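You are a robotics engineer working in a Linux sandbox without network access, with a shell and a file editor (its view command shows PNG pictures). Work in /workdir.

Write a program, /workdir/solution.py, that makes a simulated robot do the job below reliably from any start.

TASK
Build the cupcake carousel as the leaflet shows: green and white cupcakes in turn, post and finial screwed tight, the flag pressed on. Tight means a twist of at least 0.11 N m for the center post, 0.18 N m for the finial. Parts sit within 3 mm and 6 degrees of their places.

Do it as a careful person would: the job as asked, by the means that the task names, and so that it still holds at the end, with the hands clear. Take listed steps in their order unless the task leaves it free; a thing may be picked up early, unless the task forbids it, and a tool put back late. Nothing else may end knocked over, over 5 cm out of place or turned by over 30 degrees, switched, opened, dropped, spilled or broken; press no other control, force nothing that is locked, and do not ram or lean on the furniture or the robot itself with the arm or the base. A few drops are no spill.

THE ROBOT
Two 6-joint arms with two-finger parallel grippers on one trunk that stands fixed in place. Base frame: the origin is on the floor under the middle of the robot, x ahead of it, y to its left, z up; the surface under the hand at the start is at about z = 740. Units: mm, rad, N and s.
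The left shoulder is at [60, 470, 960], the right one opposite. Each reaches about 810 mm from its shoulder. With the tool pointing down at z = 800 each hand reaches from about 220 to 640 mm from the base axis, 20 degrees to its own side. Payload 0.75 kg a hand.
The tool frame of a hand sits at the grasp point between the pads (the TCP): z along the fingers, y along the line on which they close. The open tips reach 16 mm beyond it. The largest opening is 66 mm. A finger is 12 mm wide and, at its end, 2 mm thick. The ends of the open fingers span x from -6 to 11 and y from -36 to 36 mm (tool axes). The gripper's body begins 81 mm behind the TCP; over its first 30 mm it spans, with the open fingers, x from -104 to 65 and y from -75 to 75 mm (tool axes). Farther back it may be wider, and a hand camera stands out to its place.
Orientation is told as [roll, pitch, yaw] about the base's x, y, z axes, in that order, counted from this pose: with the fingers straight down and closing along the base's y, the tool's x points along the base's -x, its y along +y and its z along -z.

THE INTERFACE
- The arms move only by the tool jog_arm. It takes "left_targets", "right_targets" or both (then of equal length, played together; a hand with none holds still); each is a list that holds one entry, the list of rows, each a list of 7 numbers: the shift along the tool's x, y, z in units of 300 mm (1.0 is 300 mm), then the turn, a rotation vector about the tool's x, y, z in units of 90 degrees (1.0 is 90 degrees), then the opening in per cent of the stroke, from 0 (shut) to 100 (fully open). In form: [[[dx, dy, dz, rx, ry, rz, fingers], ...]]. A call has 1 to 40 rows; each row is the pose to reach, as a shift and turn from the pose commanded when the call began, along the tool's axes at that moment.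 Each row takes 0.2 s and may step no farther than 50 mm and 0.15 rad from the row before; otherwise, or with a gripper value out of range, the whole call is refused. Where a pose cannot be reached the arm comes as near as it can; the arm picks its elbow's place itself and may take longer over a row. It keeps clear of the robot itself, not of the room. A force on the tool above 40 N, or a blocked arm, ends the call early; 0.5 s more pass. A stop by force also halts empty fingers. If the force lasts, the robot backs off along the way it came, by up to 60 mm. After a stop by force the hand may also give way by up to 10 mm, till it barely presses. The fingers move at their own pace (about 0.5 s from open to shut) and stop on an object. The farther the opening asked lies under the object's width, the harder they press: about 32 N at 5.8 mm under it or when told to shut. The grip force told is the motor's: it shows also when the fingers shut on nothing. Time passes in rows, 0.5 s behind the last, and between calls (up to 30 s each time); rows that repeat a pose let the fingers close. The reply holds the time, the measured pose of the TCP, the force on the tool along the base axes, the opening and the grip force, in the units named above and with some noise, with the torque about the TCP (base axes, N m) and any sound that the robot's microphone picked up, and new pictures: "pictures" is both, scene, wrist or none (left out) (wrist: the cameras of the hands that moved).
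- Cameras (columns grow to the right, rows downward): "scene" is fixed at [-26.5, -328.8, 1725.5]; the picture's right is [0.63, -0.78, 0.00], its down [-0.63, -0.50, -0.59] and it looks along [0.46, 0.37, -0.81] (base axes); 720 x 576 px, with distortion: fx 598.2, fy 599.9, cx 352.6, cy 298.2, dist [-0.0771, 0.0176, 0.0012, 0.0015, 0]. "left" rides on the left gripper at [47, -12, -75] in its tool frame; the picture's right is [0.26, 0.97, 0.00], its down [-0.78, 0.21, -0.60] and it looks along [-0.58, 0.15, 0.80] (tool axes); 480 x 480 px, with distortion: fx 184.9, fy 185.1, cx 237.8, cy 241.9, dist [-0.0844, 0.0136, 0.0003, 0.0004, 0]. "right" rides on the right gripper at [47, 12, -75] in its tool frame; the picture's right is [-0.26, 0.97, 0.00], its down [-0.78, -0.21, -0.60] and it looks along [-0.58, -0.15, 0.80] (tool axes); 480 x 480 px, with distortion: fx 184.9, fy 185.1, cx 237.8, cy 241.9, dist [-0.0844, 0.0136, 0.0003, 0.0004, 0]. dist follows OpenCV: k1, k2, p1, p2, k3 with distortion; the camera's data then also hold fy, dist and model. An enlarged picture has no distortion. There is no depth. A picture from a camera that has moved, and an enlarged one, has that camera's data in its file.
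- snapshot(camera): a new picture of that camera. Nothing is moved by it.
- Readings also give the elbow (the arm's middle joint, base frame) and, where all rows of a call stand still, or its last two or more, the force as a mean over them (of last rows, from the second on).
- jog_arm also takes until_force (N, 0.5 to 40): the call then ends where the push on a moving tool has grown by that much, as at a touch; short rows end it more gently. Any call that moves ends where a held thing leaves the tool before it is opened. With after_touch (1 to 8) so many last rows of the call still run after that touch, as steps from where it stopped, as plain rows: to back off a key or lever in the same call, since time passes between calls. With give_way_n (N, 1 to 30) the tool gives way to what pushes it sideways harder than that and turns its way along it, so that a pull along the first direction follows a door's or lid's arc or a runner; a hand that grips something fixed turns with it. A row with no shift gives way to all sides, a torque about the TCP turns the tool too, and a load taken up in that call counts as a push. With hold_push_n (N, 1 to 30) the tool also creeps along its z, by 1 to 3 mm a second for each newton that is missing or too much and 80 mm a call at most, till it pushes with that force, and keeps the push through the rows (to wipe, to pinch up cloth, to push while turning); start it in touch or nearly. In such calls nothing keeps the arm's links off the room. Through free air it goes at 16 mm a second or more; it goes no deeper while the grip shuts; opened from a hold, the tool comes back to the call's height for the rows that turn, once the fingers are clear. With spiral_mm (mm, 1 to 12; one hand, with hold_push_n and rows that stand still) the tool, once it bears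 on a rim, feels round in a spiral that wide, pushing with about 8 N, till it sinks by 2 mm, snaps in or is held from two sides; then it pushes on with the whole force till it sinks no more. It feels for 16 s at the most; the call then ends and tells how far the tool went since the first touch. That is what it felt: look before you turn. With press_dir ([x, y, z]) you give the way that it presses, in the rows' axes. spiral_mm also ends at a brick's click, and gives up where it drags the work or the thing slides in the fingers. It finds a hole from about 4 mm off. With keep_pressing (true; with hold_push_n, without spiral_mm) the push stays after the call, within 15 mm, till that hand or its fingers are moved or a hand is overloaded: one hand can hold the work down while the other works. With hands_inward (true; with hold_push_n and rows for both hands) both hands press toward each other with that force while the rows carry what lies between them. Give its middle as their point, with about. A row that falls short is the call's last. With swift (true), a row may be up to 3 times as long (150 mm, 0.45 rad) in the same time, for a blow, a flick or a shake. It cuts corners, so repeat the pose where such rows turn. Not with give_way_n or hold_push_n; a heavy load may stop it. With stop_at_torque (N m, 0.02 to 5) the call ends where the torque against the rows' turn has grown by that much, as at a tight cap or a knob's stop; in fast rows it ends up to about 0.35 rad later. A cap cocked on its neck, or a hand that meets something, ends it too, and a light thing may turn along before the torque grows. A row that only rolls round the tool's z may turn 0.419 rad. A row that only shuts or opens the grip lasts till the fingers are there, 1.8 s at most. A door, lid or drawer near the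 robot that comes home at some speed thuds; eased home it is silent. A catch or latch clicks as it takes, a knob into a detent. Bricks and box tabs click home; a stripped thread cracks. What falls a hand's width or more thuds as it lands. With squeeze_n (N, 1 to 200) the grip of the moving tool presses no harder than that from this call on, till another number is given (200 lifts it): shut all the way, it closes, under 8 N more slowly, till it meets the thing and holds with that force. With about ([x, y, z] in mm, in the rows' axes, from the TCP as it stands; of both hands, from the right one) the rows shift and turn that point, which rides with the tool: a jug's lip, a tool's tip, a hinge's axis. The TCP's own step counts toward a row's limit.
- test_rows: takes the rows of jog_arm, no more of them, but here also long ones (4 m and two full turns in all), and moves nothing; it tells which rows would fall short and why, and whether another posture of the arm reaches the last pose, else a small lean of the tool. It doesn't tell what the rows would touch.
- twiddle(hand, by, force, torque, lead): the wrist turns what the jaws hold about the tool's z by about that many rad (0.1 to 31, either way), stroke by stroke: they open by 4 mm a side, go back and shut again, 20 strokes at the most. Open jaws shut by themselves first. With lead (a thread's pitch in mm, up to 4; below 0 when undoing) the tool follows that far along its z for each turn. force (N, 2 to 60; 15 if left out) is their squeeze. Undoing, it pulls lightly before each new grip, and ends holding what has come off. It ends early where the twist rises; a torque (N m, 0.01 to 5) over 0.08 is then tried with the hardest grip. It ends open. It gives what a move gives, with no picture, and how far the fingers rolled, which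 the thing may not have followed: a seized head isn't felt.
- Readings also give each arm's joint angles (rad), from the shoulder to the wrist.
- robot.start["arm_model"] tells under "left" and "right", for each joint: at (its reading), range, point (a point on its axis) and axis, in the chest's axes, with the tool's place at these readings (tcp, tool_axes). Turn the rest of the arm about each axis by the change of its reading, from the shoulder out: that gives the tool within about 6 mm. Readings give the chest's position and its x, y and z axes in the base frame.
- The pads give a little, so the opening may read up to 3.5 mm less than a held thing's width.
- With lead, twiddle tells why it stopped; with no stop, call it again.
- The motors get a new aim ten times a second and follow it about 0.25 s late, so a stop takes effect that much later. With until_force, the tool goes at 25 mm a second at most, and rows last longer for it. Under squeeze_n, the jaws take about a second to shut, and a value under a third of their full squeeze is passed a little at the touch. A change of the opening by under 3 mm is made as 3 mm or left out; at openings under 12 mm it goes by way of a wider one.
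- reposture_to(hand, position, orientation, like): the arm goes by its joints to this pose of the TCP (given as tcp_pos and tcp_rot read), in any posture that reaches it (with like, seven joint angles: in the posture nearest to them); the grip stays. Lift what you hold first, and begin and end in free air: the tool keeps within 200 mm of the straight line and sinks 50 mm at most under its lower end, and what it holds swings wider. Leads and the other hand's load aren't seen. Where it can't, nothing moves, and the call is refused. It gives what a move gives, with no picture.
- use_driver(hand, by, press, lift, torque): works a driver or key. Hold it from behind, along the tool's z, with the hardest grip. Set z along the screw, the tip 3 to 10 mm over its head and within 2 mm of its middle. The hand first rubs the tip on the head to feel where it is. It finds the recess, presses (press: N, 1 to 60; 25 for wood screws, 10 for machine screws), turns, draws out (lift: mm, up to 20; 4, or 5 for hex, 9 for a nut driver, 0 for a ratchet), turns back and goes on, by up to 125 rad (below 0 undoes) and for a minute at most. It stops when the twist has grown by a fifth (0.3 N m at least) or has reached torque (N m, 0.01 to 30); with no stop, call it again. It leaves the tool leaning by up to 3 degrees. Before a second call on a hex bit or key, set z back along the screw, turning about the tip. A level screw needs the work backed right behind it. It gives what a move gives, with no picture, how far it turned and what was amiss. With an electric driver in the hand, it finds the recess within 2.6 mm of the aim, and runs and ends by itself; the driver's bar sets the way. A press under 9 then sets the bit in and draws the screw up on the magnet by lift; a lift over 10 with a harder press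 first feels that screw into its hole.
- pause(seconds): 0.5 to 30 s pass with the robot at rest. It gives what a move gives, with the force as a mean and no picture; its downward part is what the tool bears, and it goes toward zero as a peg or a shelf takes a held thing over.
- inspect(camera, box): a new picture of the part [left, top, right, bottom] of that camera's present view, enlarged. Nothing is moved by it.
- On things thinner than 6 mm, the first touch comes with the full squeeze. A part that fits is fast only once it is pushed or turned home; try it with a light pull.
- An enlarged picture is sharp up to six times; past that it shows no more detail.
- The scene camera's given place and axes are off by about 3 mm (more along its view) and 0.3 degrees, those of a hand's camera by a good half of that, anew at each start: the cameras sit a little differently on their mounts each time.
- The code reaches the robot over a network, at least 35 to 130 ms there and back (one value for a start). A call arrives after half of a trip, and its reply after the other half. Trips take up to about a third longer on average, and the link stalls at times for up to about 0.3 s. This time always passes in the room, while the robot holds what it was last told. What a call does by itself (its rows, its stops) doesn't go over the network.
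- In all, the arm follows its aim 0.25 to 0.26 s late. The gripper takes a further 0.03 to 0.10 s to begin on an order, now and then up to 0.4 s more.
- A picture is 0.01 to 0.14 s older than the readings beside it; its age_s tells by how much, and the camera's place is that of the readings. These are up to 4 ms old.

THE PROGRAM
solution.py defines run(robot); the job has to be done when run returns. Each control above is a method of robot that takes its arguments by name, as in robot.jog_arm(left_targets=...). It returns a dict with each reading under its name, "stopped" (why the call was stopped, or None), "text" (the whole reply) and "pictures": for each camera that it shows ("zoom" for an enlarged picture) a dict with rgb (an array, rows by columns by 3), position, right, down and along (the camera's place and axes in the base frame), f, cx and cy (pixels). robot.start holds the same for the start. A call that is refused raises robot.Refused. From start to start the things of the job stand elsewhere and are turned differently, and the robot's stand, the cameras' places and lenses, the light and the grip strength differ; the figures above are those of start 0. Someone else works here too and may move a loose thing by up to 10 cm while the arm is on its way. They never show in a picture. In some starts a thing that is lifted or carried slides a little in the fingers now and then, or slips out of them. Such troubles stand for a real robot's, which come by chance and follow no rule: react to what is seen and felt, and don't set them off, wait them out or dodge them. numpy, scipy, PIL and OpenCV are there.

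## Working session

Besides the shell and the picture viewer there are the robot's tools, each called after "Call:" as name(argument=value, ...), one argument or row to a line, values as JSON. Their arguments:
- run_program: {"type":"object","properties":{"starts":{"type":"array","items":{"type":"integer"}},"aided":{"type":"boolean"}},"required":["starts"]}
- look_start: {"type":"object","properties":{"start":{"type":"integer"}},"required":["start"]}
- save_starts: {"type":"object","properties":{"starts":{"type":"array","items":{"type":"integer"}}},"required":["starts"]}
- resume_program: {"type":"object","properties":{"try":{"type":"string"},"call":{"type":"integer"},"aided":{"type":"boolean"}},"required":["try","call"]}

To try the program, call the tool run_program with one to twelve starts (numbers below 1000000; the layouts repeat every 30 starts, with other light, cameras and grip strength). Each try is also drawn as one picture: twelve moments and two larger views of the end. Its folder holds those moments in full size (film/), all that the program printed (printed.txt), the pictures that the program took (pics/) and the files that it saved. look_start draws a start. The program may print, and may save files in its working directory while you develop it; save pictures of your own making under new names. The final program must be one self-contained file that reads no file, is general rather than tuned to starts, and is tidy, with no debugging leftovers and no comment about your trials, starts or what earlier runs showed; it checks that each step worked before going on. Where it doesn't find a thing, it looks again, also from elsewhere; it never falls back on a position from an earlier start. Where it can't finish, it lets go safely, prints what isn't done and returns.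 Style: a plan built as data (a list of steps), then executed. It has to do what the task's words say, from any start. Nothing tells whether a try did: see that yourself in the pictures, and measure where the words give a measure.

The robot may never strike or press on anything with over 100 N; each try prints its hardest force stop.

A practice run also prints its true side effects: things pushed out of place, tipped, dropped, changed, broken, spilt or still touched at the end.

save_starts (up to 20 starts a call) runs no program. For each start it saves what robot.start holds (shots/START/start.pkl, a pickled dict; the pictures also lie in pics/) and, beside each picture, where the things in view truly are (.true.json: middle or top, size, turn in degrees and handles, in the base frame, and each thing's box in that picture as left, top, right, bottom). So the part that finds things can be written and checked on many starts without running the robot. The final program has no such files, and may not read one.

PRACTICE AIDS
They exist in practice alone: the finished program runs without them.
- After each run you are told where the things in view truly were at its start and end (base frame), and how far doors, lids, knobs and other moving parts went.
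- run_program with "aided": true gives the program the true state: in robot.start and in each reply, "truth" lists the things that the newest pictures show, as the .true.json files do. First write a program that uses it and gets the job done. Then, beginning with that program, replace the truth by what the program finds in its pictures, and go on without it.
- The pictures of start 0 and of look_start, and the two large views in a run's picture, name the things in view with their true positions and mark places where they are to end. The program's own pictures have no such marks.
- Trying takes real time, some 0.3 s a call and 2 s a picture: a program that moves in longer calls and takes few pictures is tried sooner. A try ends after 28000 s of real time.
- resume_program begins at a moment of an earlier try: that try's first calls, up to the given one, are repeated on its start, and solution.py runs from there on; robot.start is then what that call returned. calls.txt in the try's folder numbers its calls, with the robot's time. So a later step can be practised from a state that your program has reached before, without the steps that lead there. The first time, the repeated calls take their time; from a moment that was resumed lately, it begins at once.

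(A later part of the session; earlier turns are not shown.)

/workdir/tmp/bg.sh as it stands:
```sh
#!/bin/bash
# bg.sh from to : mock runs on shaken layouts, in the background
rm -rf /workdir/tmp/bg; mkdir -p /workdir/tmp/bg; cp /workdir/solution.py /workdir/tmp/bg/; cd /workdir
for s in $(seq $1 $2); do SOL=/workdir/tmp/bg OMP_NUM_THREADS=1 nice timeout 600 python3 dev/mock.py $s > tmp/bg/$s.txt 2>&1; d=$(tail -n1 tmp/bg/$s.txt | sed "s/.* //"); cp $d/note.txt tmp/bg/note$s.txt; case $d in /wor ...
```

```bash
cd /workdir; cat dev/h_eyes.py
```

```text
# ---------------------------------------------------------------- looking

TABLE_AREA = ((200, -650), (850, 760))
BASE_AREA = ((300, -250), (720, 350))
WALL_FROM_BASE = 780.0
WOOD_COLOUR = np.array([1.37, 1.0, 0.745])
SEEN = 0.3  # the least agreement of an outline with the picture
SWINGS = (0, 10, -10, 22, -22, 40, -40)  # degrees by which a part may have swung between the pads


def disc(middle, radius):
    return middle + radius * level(np.arange(12) * 30 * DEG)


def padded(points, margin):
    return (points[:, None] + margin * STAR).reshape(-1, 3)


def acquire(view, part, reach):
    """Turns a view so that a part's outline falls on the part, if it is within so many rad."""
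    outline = Outline(view, part.kind.shape, inverse(view.pose) @ part.pose)
    if len(outline.points) < 50:
        return 0.0
    right, down = outline.best_slide(reach * view.focal[0]) / view.focal
    middle = carry(inverse(view.pose), part.pose[:3, 3])
    view.change[3:] += change_of(frame(rotation=swing(unit(middle / middle[2] + [right, down, 0]), unit(middle))))[3:]
    return agreement(fit([view], [part], [view.freedom(8, 0.06)], (10, 6, 3))[:, 0])


class Eyes:
    """Finds the parts and keeps track of them."""

    def __init__(self, robot, room):
        self.room, self.arms = room, room.arms
        self.scene, self.base = Camera(robot, "scene"), None
        for arm in self.arms:
            outwards = -np.sign(arm.chain.shoulder[1]) * np.array([0, -20, -38, -55, -75]) * DEG
            angles = arm.solve(frame(arm.chain.shoulder + 190 * level(outwards) + 60 * Z, tool_axes(outwards, 0.0)))
            angles = angles[room.clearance(arm, angles, solids=room.solids()) > 20]
            arm.parking = max(angles, key=lambda angles: self.table_in_sight(arm, angles) - abs(angles[0]))

    def table_in_sight(self, arm, angles):
        lens = self.scene.lens
        image = lens.open.copy()
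        for body in arm.bodies(angles):
            lens.mask(body, image)
        places = np.array(list(itertools.product(range(280, 700, 40), range(-480, 600, 40), [TABLE])))
        return lens.sees(lens.project(places), image) @ (0.1 + (length(places - [490, 50, TABLE]) < 180))

    def sights(self, arm, target, count, heights=(985, 1045)):
        """Joint angles, as unlike each other as may be, from which a hand's camera sees a point."""
        angles = np.array([arm.sight(target, bearing * DEG, lean * DEG, height) for height in heights
                           for bearing in range(-45, 46, 15) for lean in (-25, -12, 0, 10, 20, 32)])
        angles = angles[(arm.chain.leeway(angles) > 0.15) & (self.room.clearance(arm, angles, FULL_GAP) > 18)]
        away = length(arm.pose_at(angles)[:, :3, 3] - target)
        angles, chosen = angles[away < away.min(initial=np.inf) + 220], []
        while len(chosen) < min(count, len(angles)):
            spread = length(angles[:, None] - np.array(chosen)).min(1) if chosen else -away[away < away.min() + 220]
            chosen.append(angles[spread.argmax()])
        return chosen

    def look_from(self, arm, angles):
        """Takes an empty hand to these joint angles and gets its fingers out of its camera's view."""
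        if angles is not arm.angles:
            self.room.go(arm, angles)
        if arm.gap < FULL_GAP - 6:
            arm.set_fingers(FULL_GAP)

    def tour(self, arm, goals, close_up=None):
        """Views from each of these joint angles; the arm ends parked."""
        views = []
        while goals:
            goal = goals.pop(int(np.argmin(arm.chain.travel(arm.angles, np.array(goals)))))
            with contextlib.suppress(Trouble):
                self.look_from(arm, goal)
                views.append(arm.camera.shoot(self.arms))
                if close_up is not None and views[-1].sharpness(close_up.mean(0)):
                    views.append(arm.camera.shoot(self.arms, close_up))
        self.room.go(arm, arm.parking)
        return views

    def scene_views(self):
        corners = np.array(list(itertools.product((230, 700), (-220, 220), (TABLE, TABLE + 110))))
        return [self.scene.shoot(self.arms, corners + y * Y) for y in (-280, 60, 400)]

    def side_sights(self, arm, count):
        return self.sights(arm, np.array([460, 100 + 0.72 * arm.chain.shoulder[1], TABLE]), count)

    def find_base(self):
        """Looks for the base with the scene camera, then with each hand."""
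        middle = np.array([490, 50, TABLE])
        for arm in (None, *self.arms):
            views = self.tour(arm, self.sights(arm, middle, 2)) if arm else [self.scene.shoot(self.arms, disc(middle, 330))]
            for view in views:
                for score, base in find([view], BASE, 1, [], BASE_AREA):
                    if score > SEEN:
                        return base
        raise Trouble("the base is nowhere to be seen")

    def calibrate(self):
        """Finds the base, and from many views of it the errors of the arms and cameras. Returns the views."""
        self.room.fixtures = np.array([(450, 0, TABLE, *Z, 700, 205)], float)
        for arm in self.arms:
            self.room.go(arm, arm.parking)
        base = self.base = self.find_base()
        middle = base.pose[:3, 3]
        self.room.wall = max(middle[1] + WALL_FROM_BASE, self.room.wall)
        views = [*self.scene_views(), self.scene.shoot(self.arms, disc(middle, 130))]
        for arm in self.arms:
            views += self.tour(arm, self.sights(arm, middle, 6) + self.side_sights(arm, 3), disc(middle, 165))
        unknowns, good = [base.freedom(20, spin=0.1), (self.scene.errors, [3, 3, 5, 0.005, 0.005, 0.005])], []
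        for camera in (self.scene, *(arm.camera for arm in self.arms)):
            own = [view for view in views if view.camera is camera]
            scores = np.array([acquire(view, base, 0.17 if camera.arm else 0.03) for view in own])
            fitting = [view for view, score in zip(own, scores) if score > max(0.6 * scores.max(), SEEN)]
            if camera.arm and len(fitting) < 4:
                raise Trouble(f"the {camera.name} camera does not make out the base")
            for view in set(own) - set(fitting):
                view.change[:] = 0
            self.take_tint(camera, fitting, own)
            good += fitting
        for arm in self.arms:
            unknowns += [(arm.errors, [0.02] * 5 + [0.05, 3, 3, 2, 0.004, 0.004, 0.004]),
                         (arm.camera.errors, [1.8, 1.8, 2.5, 0.003, 0.003, 0.003])]
        fit(good, [base], unknowns + [view.freedom(0.3, 0.001) for view in good], (6, 4, 2))
        far = heading(middle - self.arms[0].chain.shoulder) - heading(base.pose[:3, 0])
        base.ride_on(None, base.pose @ spun(far - wrap(far, BASE.period)))
        base.done, self.room.parts = True, [base]
        self.room.fixtures = np.zeros((0, 8))
        return [view for view in views if view.distortion.any() or view.camera is self.scene]

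    def take_tint(self, camera, fitting, views):
        """Takes a camera's colour cast from the table around the base."""
        points = np.vstack([disc(self.base.pose[:3, 3] - 20 * Z, radius) for radius in (130, 142, 154)])
        colours = np.vstack([WOOD_COLOUR * 100] + [view.sample(view.rgb, pixels)[view.sees(pixels)] + 1
                                                   for view in fitting for pixels in [view.project(points)]])
        camera.tint = np.median(colours / colours[:, 1:2], 0) / WOOD_COLOUR
        for view in views:
            view.maps.clear()

    def take_stock(self, views):
        """Finds all loose parts anew. Returns whether none is missing."""
        room, complete = self.room, True
        room.parts = [part for part in room.parts if part.done or part.parent]
        for kind, count in STOCK.items():
            count -= sum(part.kind is kind for part in room.parts)
            found = []
            for lying in (False, True)[:1 + bool(kind.lying)]:
                if sum(score > 1.5 * SEEN for score, _ in found) < count:
                    found += find(views, kind, count, room.parts, TABLE_AREA, lying)
            for score, part in sorted(found, key=lambda pair: -pair[0]):
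                if count and score > 0.8 * SEEN and part.gap_to(room.parts) > -5:
                    room.parts.append(part)
                    count -= 1
            complete &= count == 0
            for view in views:
                view.maps.clear()
        self.note_fixtures()
        return complete

    def note_fixtures(self):
        """Infers the rack, the board, the leaflet and the free table from the parts."""
        room, middle = self.room, self.base.pose[:3, 3] * [1, 1, 0]
        loose = [part for part in room.parts if not part.done and part.parent is None]
        standing = [part for part in loose if slant(part.pose) < 0.3]
        fixtures = [(*part.pose[:2, 3], 750, *Z, 25, 10) for part in standing if part.kind is POLE]
        board = np.array([part.pose[:2, 3] for part in standing if part.kind in (POST, FLAG)])
        if len(board) and length(board[0] - board[-1]) < 170:
            fixtures += [(*place, 742, *Z, 23, 5) for place in np.linspace(board[0], board[-1], 6)]
        if not len(room.free_spots):
            places = np.array([part.pose[:3, 3] for part in [self.base, *loose]])[:, :2]
            leaflet = middle + [(290, y, TABLE + 110) for y in range(-150, 301, 50)]
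            fixtures += [(*place, *Z, 55, 130) for place in leaflet if length(places - place[:2]).min() > 95]
            border = cv2.convexHull(np.float32(np.vstack([places, disc(middle, 165)[:, :2]])))
            room.free_spots = np.array([(x, y, TABLE) for x in range(200, 700, 20) for y in range(-500, 600, 20)
                                        if cv2.pointPolygonTest(border, (x, y), False) > 0])
        room.fixtures = np.unique(np.vstack([room.fixtures, *fixtures]).round(), axis=0)

    def follow_base(self, views):
        """Finds the base again if it has been moved."""
        base = self.base
        unknowns = [base.freedom(4, spin=0.04)] + [view.freedom(1.5, 0.004) for view in views]
        if agreement(fit(views, [base], unknowns, (8, 4, 2), self.room.parts)[:, 0]) < SEEN:
            for score, found in find(views, BASE, 1, [], BASE_AREA):
                if score > SEEN:
                    spin = heading(found.pose[:3, 0]) - heading(base.pose[:3, 0])
                    base.ride_on(None, found.pose @ spun(wrap(spin, BASE.period) - spin))
        base.keep_change()

    def survey(self, views=()):
        """Finds all loose parts, looking from more places while any is missing."""
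        views = list(views)
        for count in (2, 5):
            if views and self.take_stock(views):
                return
            for arm in self.arms:
                if not arm.load:
                    goals = self.side_sights(arm, count)[-3:] + self.sights(arm, self.base.pose[:3, 3], count)[-2:]
                    views += self.tour(arm, goals)
            views = views[-14:] + self.scene_views()
            self.follow_base(views)
        self.take_stock(views)

    def forget(self, part):
        self.room.parts.remove(part)
        raise Lost(f"the {part.kind.name} is not where it was")

    def look_closely(self, part):
        """Finds out just how a part rests, and whether it is there at all."""
        arm, match = min(self.arms, key=lambda arm: length(arm.chain.shoulder - part.middle)), 0.0
        for goal in self.sights(arm, part.middle, 3, part.middle[2] + np.array([145, 230])):
            self.look_from(arm, goal)
            match = max(match, self.check_part(arm, part, part.parent is None))
            if match > 2.2 * SEEN:
                return
        if match < 1.4 * SEEN:
            self.forget(part)

    def look_on(self, seat, kind):
        """Looks whether a missing part stands on a seat."""
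        part = Part(kind, raised(seat.pose, seat.slack))
        part.ride_on(seat.parent)
        self.room.parts.append(part)
        with contextlib.suppress(Lost):
            self.look_closely(part)

    def check_part(self, arm, part, unsure=False):
        """Corrects a resting part's pose by what a hand's camera sees of it; if unsure, it may rest in any way."""
        views = [arm.camera.shoot(self.arms, padded(part.hull(), 14))]
        start, kind = part.pose, part.kind
        outline = Outline(views[0], kind.shape, inverse(views[0].pose) @ start)
        guesses = [start]
        if len(outline.points):
            right, down = outline.best_slide(11 * np.median(outline.scale)) / np.median(outline.scale)
            shift, sight = views[0].pose[:3, :3] @ [right, down, 0], unit(part.middle - views[0].pose[:3, 3])
            guesses.append(frame(shift - sight * shift[2] / min(sight[2], -0.4)) @ start)
        if unsure:
            views.append(self.scene.shoot(self.arms, padded(part.hull(), 14)))
            rests = np.vstack([resting_poses(kind, True), resting_poses(kind, False)])
            places = [carry(guess, kind.shape.middle) * [1, 1, 0] + rise * Z for guess in guesses for rise in (0, 10)]
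            guesses += [frame(place) @ rest for place in places for rest in rests]
        loose = [view.freedom(2, 0.001) for view in views[1:]]
        return self.best_of(part, guesses, lambda: fit(views, [part], [part.freedom(6, 2, 0.01), *loose], (5, 2.5, 1.2),
                                                       self.room.parts), 0.75)

    @staticmethod
    def best_of(placed, guesses, fitting, enough, doubt=0.08):
        """Fits from each guess of a pose till one is good enough, and keeps the best. Returns its agreement.

        The second guess has to beat the first by half the doubt, any other by all of it.
        """
        start, results = placed.pose, []
        for guess in guesses:
            placed.ride_on(placed.parent, guess)
            outlines = fitting()[:, 0]
            results.append((agreement(outlines), sum(len(outline.points) for outline in outlines), placed.pose))
            if results[-1][0] > enough and results[-1][1] >= 0.7 * results[0][1]:
                break
        scores, counts, poses = zip(*results)
        shown = np.minimum(np.array(counts) / (0.7 * max(counts[0], np.median(counts)) + 1), 1)
        best = (scores * shown - doubt * np.minimum(np.arange(len(scores)) / 2, 1)).argmax()
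        placed.ride_on(placed.parent, poses[best] if scores[best] > SEEN else start)
        return scores[best]

    def fit_grip(self, arm, views, swings, enough):
        """Finds how a part sits in the fingers; it may have slid in them, or swung by one of these angles."""
        arm.centre_grip()
        part, start = arm.load, arm.grip.pose
        slides = [0 * Z] + [far * way for far in (7, 16) for way in (-Z, start[:3, 2])] + [7 * Z]
        guesses = [frame(slide) @ start @ nudge([0, 0, 0, 0, swung * DEG, 0])
                   for swung in swings for slide in slides[:6 if abs(swung) < 20 else 2]]
        guesses.insert(1, arm.pose)
        unknowns = [(arm.grip.change, [2, 0.7, 2, 0.012, 0.04, 0.015]), part.freedom(0, spin=0.05)]
        return self.best_of(arm.grip, guesses, lambda: fit(views, [part], unknowns, (5, 2.5, 1.2), self.room.parts),
                            enough, 0.08 if len(views) > 1 else 0.16)

    def check_grip(self, arm):
        return self.fit_grip(arm, [arm.camera.shoot(self.arms, padded(arm.load.hull(), 10))], SWINGS, 0.5)

    def post_watcher(self, arm, angles, target):
        """Sends the other hand to where it sees a point from the side while this arm works at these angles.

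        Returns whether there was such a place.
        """
        room, watcher = self.room, self.room.other(arm)
        options = np.array([watcher.angles] + [
            watcher.sight(target, bearing * DEG, lean * DEG, target[2] + rise) for bearing in range(-45, 46, 15)
            for lean, rise in ((0, 150), (15, 110), (15, 170), (30, 70), (30, 120), (42, 50), (42, 85))])
        solids = np.vstack([room.solids([arm.load]), room.bulk(arm, angles, 45), room.bulk(arm, arm.angles, 25)])
        able = (watcher.chain.leeway(options) > 0.1) & (room.clearance(watcher, options, FULL_GAP, solids=solids) > 20)
        eyes = watcher.camera.pose_at(options)
        sight, own = target - eyes[:, :3, 3], target - arm.camera.pose_at(angles[0])[:3, 3]
        marks = target + 10 * Z + np.array([0 * X, 14 * X, -14 * X, 14 * Y, -14 * Y, 25 * Z])
        rays = marks[:, None] + np.linspace(0.08, 0.8, 25)[:, None] * (eyes[:, None, None, :3, 3] - marks[:, None])
        hidden = (distances(rays, np.vstack([room.solids([arm.load]), room.bulk(arm, angles[0])])).min((-1, -2)) < 0).mean(1)
        worth = np.abs(np.sin(heading(sight) - heading(own))) - 2 * hidden - length(sight) / 700 + 0.6 * unit(sight)[:, 2]
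        worth += 0.2 * (np.arange(len(options)) == 0) - 9 * ((unit(sight) * eyes[:, :3, 2]).sum(1) < np.cos(17 * DEG))
        best = np.where(able, worth, -np.inf).argmax()
        if able[best]:
            self.look_from(watcher, options[best] if best else watcher.angles)
        return able[best] and worth[best] > -5

    def check_seat(self, arm, part, seat, enough=0.55):
        """Measures a part, held or not, against the carousel with all cameras. Returns the agreement of each.

        If the part does not agree well enough where it is thought to be, it is looked for nearby.
        """
        arm.centre_grip()
        hull, middle = part.hull(), seat.pose[:3, 3]
        around = np.vstack([disc(middle, 50), disc(middle + seat.depth * Z, 20), padded(hull, 8)])
        low = around[around[:, 2] < max(hull[:, 2].min(), middle[2] + seat.depth) + 70]
        views = [arm.camera.shoot(self.arms, low)]
        views += [camera.shoot(self.arms, around) for camera in (self.room.other(arm).camera, self.scene)]
        guides = [other for other in self.room.parts if other.done and other.kind in (POST, CANOPY, FINIAL) and other is not part]
        unknowns = [(arm.trim, [1.5, 1.5, 1.5, 0.005, 0.005, 0.005]), self.base.freedom(2, spin=0.02),
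                    views[1].freedom(1.5, 0.005), views[2].freedom(0.7, 0.0005)]
        unknowns += [guide.freedom(0.3, 0.5, 0.002, 0.005) for guide in guides]
        unknowns.append((arm.grip.change, [2.5, 0.7, 2.5, 0.012, 0.04, 0.015]) if part is arm.load
                        else part.freedom(3, 4, 0.05, 0.05))
        for again in (True, False):
            outlines = fit(views, [part, self.base, *guides], unknowns, (5, 2.5, 1.2), self.room.parts)
            match = agreement(outlines[:, 0])
            if match > enough or not again:
                break
            if part is arm.load:
                self.fit_grip(arm, views, SWINGS[:1 if match > 0.55 else None], 0.8)
            else:
                guesses = [*frame(8 * np.array([0 * Z, X, -X, Y, -Y, Z, -Z])) @ part.pose, seat.pose]
                self.best_of(part, guesses, lambda: fit(views, [part], unknowns[-1:], (5, 2.5, 1.2), self.room.parts), 0.6)
        for placed in (self.base, arm.grip, part):
            placed.keep_change()
        return match, agreement(outlines[:, 1:].ravel())
```

```bash
cd /workdir; cat dev/i_hands.py dev/j_job.py
```

```text
# ---------------------------------------------------------------- handling

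DRAW = 38.0  # how far the rack may be drawn out of the way
MAST, SHOULDER = 4.3, 22.0  # the width of the flag's mast, and the height at which it is clear of the sleeve
SNAPPING = (14.0, 22.0, 30.0, 38.0, 46.0, 54.0)  # N; the joints' friction takes about a third of it


class Hands:
    """Takes parts, puts them down and screws them on."""

    def __init__(self, room, eyes):
        self.room, self.eyes = room, eyes
        self.origin = None  # where the part in hand was taken from

    def approach(self, arm, part, grip):
        """Brings the open fingers round a part, looking at it on the way."""
        room, kind = self.room, part.kind
        arm.opening = min(kind.width + 2 * kind.play, FULL_GAP)
        before = part.pose @ grip @ BACK_OFF
        rises = np.array([1, 0.6, 0.3, 0]) * np.clip(part.hull()[:, 2].max() + 30 - before[2, 3], 10, 70)
        angles = arm.solve(raised(before, rises))
        able = (arm.chain.leeway(angles) > 0.03) & (room.clearance(arm, angles, arm.opening, solids=room.solids()) > 8)
        room.go(arm, angles[np.argmax(able | (rises == 0))])
        for nearer in (True, False):
            if self.eyes.check_part(arm, part) < SEEN and not part.parent:
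                self.eyes.forget(part)
            grips = grip @ frame(rotation=about(1, np.array([0, 5, -5]) * DEG))
            ease = room.ease(arm, part, part.pose, part.pose @ grips, 16, arm.opening)
            if ease.max() < -0.1:
                raise Trouble(f"the {kind.name} needs another grip")
            grip = grips[0 if ease[0] > 0 else ease.argmax()]
            if nearer:
                room.go(arm, arm.solve(part.pose @ grip @ BACK_OFF), 80)
        arm.line_to(part.pose @ grip, speed=45)
        if arm.home_in(part.pose @ grip, within=1.6, tries=3) > 6:
            arm.settle_aim()
            arm.line_to(arm.pose @ BACK_OFF)
            raise Lost(f"the hand does not get to the {kind.name}")

    @staticmethod
    def shut_on(arm, part, width=None):
        """Shuts the fingers on a part and checks that they met it, where it is so wide."""
        width = width or part.kind.width
        arm.set_fingers(0, part.kind.squeeze)
        if not max(0.72 * width - 2, 1.2) < arm.gap < width + 4:
            arm.set_fingers(part.kind.width + 2 * part.kind.play)
            arm.line_to(arm.pose @ BACK_OFF)
            raise Lost(f"the fingers missed the {part.kind.name}")

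    def grasp(self, arm, part, grip):
        """Grips a part, which the fingers centre between them."""
        self.approach(arm, part, grip)
        self.shut_on(arm, part)
        self.origin = Seat(part.pose, fitting=Fitting((16.0,)))
        local = inverse(arm.pose) @ part.pose
        middle = local[:3, 3] - local[:3, 2] * (local[:3, 3] @ local[:3, 2])
        centred = frame(middle * [1, 0, 1], swing(local[:3, 2], local[:3, 2] * [1, 0, 1])) @ frame(-middle) @ local
        arm.grip.ride_on(arm, arm.pose)
        part.ride_on(arm.grip, arm.pose @ centred)
        arm.load = part
        if part.kind.soft:
            across = part.pose[:3, :3].T @ arm.pose[:3, 1]
            part.squash = frame(rotation=np.eye(3) - max(1 - (arm.gap + 1) / part.kind.width, 0) * np.outer(across, across))

    def lift(self, arm):
        arm.line_to(raised(arm.pose, 30.0), speed=35)
        self.check_hold(arm)

    def check_hold(self, arm):
        part = arm.load
        if arm.gap < part.kind.width / 2 or self.eyes.check_grip(arm) < SEEN and arm.gap < 0.72 * part.kind.width - 2:
            arm.load = None
            self.room.parts.remove(part)
            raise Lost(f"the {part.kind.name} slipped out of the fingers")

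    @staticmethod
    def aligned(arm, seat):
        """The tool pose that puts the held part on a seat with the least turn."""
        spin = seat.spin(arm.load)
        spin -= wrap(spin, seat.period) if seat.period else 0
        return seat.pose @ spun(spin) @ inverse(arm.load.pose) @ arm.pose

    def look_at_seat(self, arm, seat, enough=0.8):
        sunk = max(-seat.over(arm.load) - 1, 0)  # where the seat has stopped a part, the fingers have slid down it
        arm.grip.ride_on(arm, raised(arm.grip.pose, sunk))
        held, guides = self.eyes.check_seat(arm, arm.load, seat, enough)
        if guides < SEEN:
            raise Lost("the base is not where it was")
        if held < SEEN or arm.gap < arm.load.kind.width / 2:
            self.check_hold(arm)

    def hover(self, arm, seat):
        """Carries the held part over a seat."""
        part, mouth = arm.load, carry(seat.pose, seat.depth * Z)
        for _ in range(3):
            ease, tool = self.room.placing(arm, seat)
            if ease <= -0.1:
                raise Trouble(f"the {part.kind.name} can't be put there as it is held")
            angles = arm.solve(raised(tool, seat.depth + 12))
            watched = not seat.parent or self.eyes.post_watcher(arm, angles[None], mouth)
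            self.room.go(arm, angles, 120)
            if not watched:
                self.eyes.post_watcher(arm, angles[None], mouth)
            self.look_at_seat(arm, seat) if seat.parent else self.check_hold(arm)
            aligned = self.aligned(arm, seat)
            change = change_of(inverse(tool) @ aligned)
            if (length(change[:3]) < 8 and length(change[3:]) < 0.12
                    and self.room.ease(arm, part, seat.pose, aligned, seat.depth, part.kind.width + 10) > min(ease - 0.2, EASY)):
                return
        raise Trouble(f"the {part.kind.name} keeps moving in the fingers")

    def lower(self, arm, seat):
        """Lowers the held part past each lip of its seat; where it catches, lifts it, looks and tries again."""
        part, aside = arm.load, np.zeros(3)
        for lip in seat.fitting.lips:
            goal = max(lip - 11, seat.slack - 2.5) if seat.parent else 0
            for attempt in range(7):
                tool = frame(aside) @ self.aligned(arm, seat)
                if seat.over(part) > lip + 1 or attempt:
                    arm.line_to(raised(tool, lip + 4), speed=40)
                    arm.home_in(raised(tool, lip + 4), (inverse(arm.pose) @ part.pose)[:3, 3], tries=3)
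                arm.line_to(raised(tool, goal), speed=14)
                reached = seat.over(part)
                if reached < max(lip - 5.5, seat.slack + 2.5, 4) or not seat.parent:
                    break
                if attempt == 6 or attempt and reached > lip + 4:
                    self.withdraw(arm, seat)
                arm.line_to(raised(arm.pose, 5.0), speed=20)
                self.look_at_seat(arm, seat)
                aside = 0.35 * attempt * level(2.4 * attempt)
        if goal > seat.slack:
            arm.line_to(raised(frame(aside) @ self.aligned(arm, seat), seat.slack), speed=35)

    @staticmethod
    def withdraw(arm, seat):
        arm.line_to(raised(arm.pose, seat.depth + 10 - seat.over(arm.load)), speed=35)
        raise Trouble(f"the {arm.load.kind.name} does not go into its place")

    @staticmethod
    def press(arm, forces, enough=lambda: False):
        """Pushes down where the hand stands with each of these forces in turn, till it is enough."""
        angles = arm.solve(raised(arm.pose, -1.2))
        with contextlib.suppress(Lost):
            for force in forces:
                rising = np.linspace(arm.push, force, int(abs(force - arm.push) / 5) + 2)[1:]
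                arm.follow([angles] * len(rising), rising, rest=1 + (force > 10))
                if enough():
                    break

    def push_home(self, arm, seat):
        """Pushes the held part harder by turns till it is home. Takes it out again if it sits badly."""
        part, fitting = arm.load, seat.fitting
        for push in fitting.pushes:
            if push:
                self.press(arm, [push])
            self.look_at_seat(arm, seat, 0.55)
            if seat.has(part):
                break
        if fitting.pushes and not seat.bears(part):
            self.withdraw(arm, seat)

    def let_go(self, arm, seat):
        part, before = arm.load, arm.pose
        part.ride_on(seat.parent, part.pose if seat.parent else seat.pose @ spun(seat.spin(part) * bool(part.kind.period)))
        arm.load, part.squash = None, np.eye(4)
        arm.set_fingers(part.kind.width + 10)
        arm.line_to(before @ BACK_OFF, speed=45)
        if seat.parent and self.eyes.check_seat(arm, part, seat)[0] < 0.6 * SEEN:
            self.eyes.forget(part)

    def put(self, arm, seat):
        self.hover(arm, seat)
        self.lower(arm, seat)
        self.push_home(arm, seat)
        self.let_go(arm, seat)

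    def set_down(self, arm, sockets):
        """Puts the held part back, or on a rest."""
        seats = [*self.room.rests(arm.load, sockets), self.origin]
        self.put(arm, max(seats, key=lambda seat: min(self.room.placing(arm, seat)[0], 2 * EASY)))

    def best_stroke(self, part):
        """The arm and the grips, in clockwise order, of the best turn that can be given to a standing part."""
        grips, costs = grips_on(part.kind)
        strokes = []
        for arm in self.room.arms:
            ease, angles = self.room.ease_at(arm, part, part.pose, 0.0), arm.solve(part.pose @ grips)
            leeway = np.minimum(arm.chain.leeway(angles), 0.5)
            for row, first in np.argwhere(ease > EASY / 2):
                columns = (first - np.arange(25)) % len(BEARINGS)
                smooth = np.abs(np.diff(angles[row, columns], axis=0)).max(1) < 0.3
                for count in range(4, 1 + np.argmin([*(smooth & (ease[row, columns[1:]] > EASY / 2)), False]), 2):
                    used = row, columns[:count + 1]
                    worth = 0.5 * np.log(count) + ease[used].min() + leeway[used].min() - 2 * costs[row, 0]
                    strokes.append((worth, arm, grips[used]))
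        if not strokes:
            raise Trouble(f"no hand can turn the {part.kind.name}")
        return max(strokes, key=lambda stroke: stroke[0])[1:]

    def stroke(self, arm, part, seat, grips, readings):
        """Turns a part through these grips, or till it resists, and goes back open. Returns whether it resisted.

        The torque read while it runs freely is the joints' friction; what is read beyond that is the twist.
        """
        tools = raised(seat.pose @ spun(seat.spin(part)), seat.over(part)) @ grips
        way, twists, reached, resists = arm.solve(tools), [], 0, False
        piece = len(way) // 2 if seat.over(part) > 3.5 else 2
        arm.home_in(tools[0], within=1.3, tries=2)
        self.shut_on(arm, part)
        try:
            while reached < len(way) - 1 and not resists:
                reached += piece
                arm.follow(way[reached - piece + 1:reached + 1], 3.0)
                readings.append(arm.reply[arm.side + "_ft_torque"][2])
                twists.append(readings[-1] - min(np.median(readings), 0.09))
                resists = twists[-1] > 1.55 * seat.fitting.twist or len(twists) > 3 and min(twists[-4:]) > 0.1
            if resists:
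                arm.follow([arm.angles], 3.0)
        finally:
            arm.set_fingers(part.kind.width + 2 * part.kind.play)
        arm.follow(arm.paced(way[reached::-1], 190))
        return resists

    def screw(self, part, seat):
        """Runs a part down its thread till it is home and has resisted two strokes in a row."""
        arm, grips = self.best_stroke(part)
        self.eyes.post_watcher(arm, arm.solve(part.pose @ grips[::4]), seat.pose[:3, 3])
        self.approach(arm, part, grips[0])
        self.eyes.check_seat(arm, part, seat)
        readings, resisted = [], 0
        for _ in range(14):
            for _ in range(48 // len(grips) + 1):
                resisted = resisted + 1 if self.stroke(arm, part, seat, grips, readings) else 0
                if resisted:
                    break
            if self.eyes.check_seat(arm, part, seat)[1] < SEEN:
                raise Lost("the base is not where it was")
            part.caught |= seat.over(part) < seat.slack - 2.5 and seat.bears(part)
            part.fast = resisted >= 2 and seat.has(part)
            if part.fast or resisted > 3 or not (seat.bears(part) or part.caught):
                break
        arm.line_to(arm.pose @ BACK_OFF)

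    def best_press(self, flag):
        """The arm and the grip on the flag's mast with which the corners of the fingertips stand over its sleeve."""
        bearings, leans = (angles.ravel() for angles in np.meshgrid(BEARINGS, np.array([-58, -51, -44, -37, 37, 44, 51, 58]) * DEG))
        grips = frame(SHOULDER * Z, tool_axes(bearings, leans)) @ frame(-np.outer(1 + 6 * np.sign(leans), X) - 16 * Z)
        costs = 0.6 * np.sin(bearings) ** 2 + 0.8 * np.abs(np.abs(leans) - 46 * DEG) + 0.1 * (leans < 0)
        plans = []
        for arm in self.room.arms:
            ease = self.room.ease(arm, flag, flag.pose, flag.pose @ grips, 0.0, FLAG.width + 2 * FLAG.play)
            worth = np.where(ease > 0, ease - costs, -9) - self.room.whim * self.room.dice.random(len(ease))
            plans.append((worth.max(), arm, grips[worth.argmax()]))
        worth, arm, grip = max(plans, key=lambda plan: plan[0])
        if worth < -8:
            raise Trouble("no hand can press the flag")
        return arm, grip

    def snap_on(self, flag, seat):
        """Holds the flag by its mast and presses on its sleeve, harder and harder, till it is heard to snap on."""
        arm, grip = self.best_press(flag)
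        self.eyes.post_watcher(arm, arm.solve(flag.pose @ grip)[None], seat.pose[:3, 3])
        self.approach(arm, flag, grip)
        try:
            self.eyes.check_seat(arm, flag, seat)
            arm.home_in(raised(seat.pose @ spun(seat.spin(flag)), seat.slack) @ grip, tries=3)
            self.shut_on(arm, flag, MAST)
            arm.heard = ""
            self.press(arm, SNAPPING, lambda: "snap" in arm.heard)
            self.press(arm, [0.0])
            flag.fast = flag.caught = "snap" in arm.heard
        finally:
            arm.set_fingers(FLAG.width + 2 * FLAG.play)
        arm.line_to(arm.pose @ BACK_OFF)
        self.eyes.check_seat(arm, flag, seat)

    def draw_rack(self, part):
        """Draws the rack, by the foot of a middle pole, a little way from a part that it hems in."""
        room = self.room
        poles = [pole for pole in room.loose(POLE) if not pole.parent and not pole.lying]
        if len(poles) < 2 or part.gap_to(poles) > 120:
            return False
        places = np.array([pole.middle for pole in poles])
        way = unit(np.cross(np.linalg.svd(places - places.mean(0))[2][0], Z))
        way *= np.sign((places.mean(0) - part.middle) @ way)
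        pole = poles[length(places - 0.9 * places.mean(0) - 0.1 * part.middle).argmin()]
        arm = min(room.arms, key=lambda arm: length(arm.chain.shoulder - pole.middle))
        bearing = heading(-way) - heading(pole.pose[:3, 0])
        grips = np.array([frame(height * Z, tool_axes(bearing + aside * DEG, lean * DEG)) for height in (38, 48, 60, 75)
                          for aside in (0, -12, 12) for lean in (58, 51, 65, 44)])
        ease = room.ease(arm, pole, pole.pose, pole.pose @ grips, 0.0, POLE.width + 2 * POLE.play)
        ahead = room.solids(poles)
        ahead = room.clearance(arm, arm.solve(frame(DRAW * way) @ pole.pose @ grips), solids=ahead[ahead[:, 6] != 25])
        worth = np.minimum(ease, ahead / 10).clip(-1, 2 * EASY) - 0.004 * np.arange(len(grips))
        if worth.max() < 0:
            return False
        self.approach(arm, pole, grips[worth.argmax()])
        self.shut_on(arm, pole)
        arm.line_to(frame(DRAW * way) @ arm.pose, speed=15)
        for other in poles:
            other.ride_on(None, frame(DRAW * way) @ other.pose)
        arm.follow([arm.angles])
        arm.set_fingers(POLE.width + 2 * POLE.play)
        arm.line_to(arm.pose @ BACK_OFF)
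        return True


# ---------------------------------------------------------------- the job

@dataclass(frozen=True, eq=False)
class Step:
    kind: Kind
    on: Kind  # what carries the part
    place: np.ndarray  # where its foot goes, in the axes of that
    fitting: Fitting


PLAN = [
    Step(POST, BASE, 0 * Z, Fitting((10.0,), (3.0,), slack=5.5, twist=0.11)),
    Step(DRUM, BASE, 0 * Z, Fitting((183.0, 153.0), (3.0, 6.0, 9.0))),
    *(Step((GREEN_CUPCAKE, WHITE_CUPCAKE)[ring % 2], BASE, RINGS[ring], Fitting((8.0,), (0.0, 2.5), within=1.7, funnel=1.5))
      for ring in (0, 5, 1, 4, 2, 3)),
    *(Step(POLE, BASE, SOCKETS[socket] + 2 * Z, Fitting((16.0,), (3.0, 6.0))) for socket in (0, 1, 5, 2, 4, 3)),
    Step(CANOPY, BASE, 106 * Z, Fitting((30.0, 16.0), (3.0,), period=CANOPY.period)),
    Step(FINIAL, POST, 174.3 * Z, Fitting((9.0,), (3.0,), slack=8.4, twist=0.18)),
    Step(FLAG, FINIAL, 27 * Z, Fitting((10.0,), (4.0,), slack=2.0)),
]


class Builder:
    """Carries out the steps of the plan and mends what goes wrong."""

    def __init__(self, robot):
        self.room = Room([Arm(robot, side) for side in ("left", "right")])
        self.eyes = Eyes(robot, self.room)
        self.hands = Hands(self.room, self.eyes)
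        self.built, self.stale, self.rack_drawn = {}, False, False

    def prepare(self):
        for arm in self.room.arms:
            arm.settle_aim()
        self.eyes.survey(self.eyes.calibrate())

    @property
    def holder(self):
        return next((arm for arm in self.room.arms if arm.load), None)

    def seat_of(self, step):
        parent = next(part for part in self.room.parts if part.done and part.kind is step.on)
        return Seat(frame(step.place), parent, step.fitting)

    def sockets_besides(self, step):
        return [self.seat_of(other) for other in PLAN if other.kind is POLE and other is not step]

    def part_at(self, seat, kind):
        return next((part for part in self.room.loose(kind)
                     if part.parent is seat.parent and seat.beside(part) < 20), None)

    def bring(self, step, seat):
        """Gets a part onto a seat, by way of rests where it has to be gripped anew."""
        for _ in range(4):
            arm, stop = self.holder, seat
            if not arm:
                misplaced = self.part_at(seat, step.kind)
                parts = [misplaced] if misplaced else self.room.loose(step.kind)
                if not parts:
                    raise Lost(f"no {step.kind.name} is in sight")
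                for part in parts:
                    if not part.parent and (part.lying or part.kind is FINIAL):
                        self.eyes.look_closely(part)
                arm, part, grip, stop = self.room.choose(parts, seat, self.sockets_besides(step))
                self.hands.grasp(arm, part, grip)
                self.hands.lift(arm)
            part = arm.load
            self.hands.put(arm, stop)
            if stop is seat:
                return part
        raise Trouble(f"the {step.kind.name} does not get to its place")

    def attempt(self, step):
        seat = self.seat_of(step)
        part = self.part_at(seat, step.kind)
        if not part or not seat.takes(part):
            part = self.bring(step, seat)
        if seat.slack and seat.takes(part) and not part.fast:
            (self.hands.screw if step.fitting.twist else self.hands.snap_on)(part, seat)
        if not seat.keeps(part):
            raise Trouble(f"the {step.kind.name} is not home")
        part.done, self.built[step] = True, part

    def mend(self, step, troubles):
        """Gets ready for another attempt."""
        self.room.whim = min(0.12 * len(troubles), 0.6)
        if self.holder:
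            self.hands.check_hold(self.holder)
        if isinstance(troubles[-1], Hemmed):
            self.stale = True
            if not self.rack_drawn and step.kind is not POLE and self.hands.draw_rack(self.room.loose(step.kind)[0]):
                self.rack_drawn = True
            else:
                self.room.daring = min(self.room.daring + 2, 6)
        if self.stale:
            self.eyes.survey()
            self.stale, seat = False, self.seat_of(step)
            if sum(part.kind is step.kind for part in self.room.parts) < STOCK[step.kind] and not self.part_at(seat, step.kind):
                self.eyes.look_on(seat, step.kind)
        elif self.holder and len(troubles) % 2 == 0:
            self.hands.set_down(self.holder, self.sockets_besides(step))

    def carry_out(self, step):
        troubles, self.room.whim, self.room.daring = [], 0.0, 0.0
        while len(troubles) < 10:
            try:
                if troubles:
                    self.mend(step, troubles)
                return self.attempt(step)
            except Trouble as trouble:
                print(f"Trying again: {trouble}.")
                troubles.append(trouble)
                self.stale |= isinstance(trouble, Lost)
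        raise troubles[-1]

    def stand_clear(self):
        """Puts down what a hand still holds and parks the arms."""
        with contextlib.suppress(Trouble):
            if self.holder:
                self.hands.set_down(self.holder, self.sockets_besides(None))
        for arm in self.room.arms:
            with contextlib.suppress(Trouble):
                self.room.go(arm, arm.parking)


def run(robot):
    builder = Builder(robot)
    try:
        builder.prepare()
        for step in PLAN:
            builder.carry_out(step)
    except (Trouble, robot.Refused) as trouble:
        print(f"Giving up: {trouble}.")
    builder.stand_clear()
    left = [step.kind.name for step in PLAN if step not in builder.built]
    print(f"Not done: {', '.join(left)}." if left else "The carousel is built.")
```

```bash
cd /workdir; which setsid nohup nice; (nohup tmp/bg.sh 101 150 >/dev/null 2>&1 &) ; sleep 5; ls tmp/bg; pgrep -fa mock.py; ls runs | tail -30
```

```text
/bin/nohup
/bin/nice
101.txt
solution.py
10832 timeout 600 python3 dev/mock.py 101
012_start16
012_start19
012_start3
012_start5
012_start7
012_start9
013_start12
013_start2
013_start31
013_start33
013_start35
013_start39
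013_start4
013_start41
013_start44
013_start48
013_start6
013_start8
014_start30
014_start32
014_start33
014_start34
014_start36
014_start37
014_start38
014_start42
014_start43
014_start44
014_start46
014_start49
which: no setsid in (/usr/local/sbin:/usr/local/bin:/usr/sbin:/usr/bin:/sbin:/bin)
```

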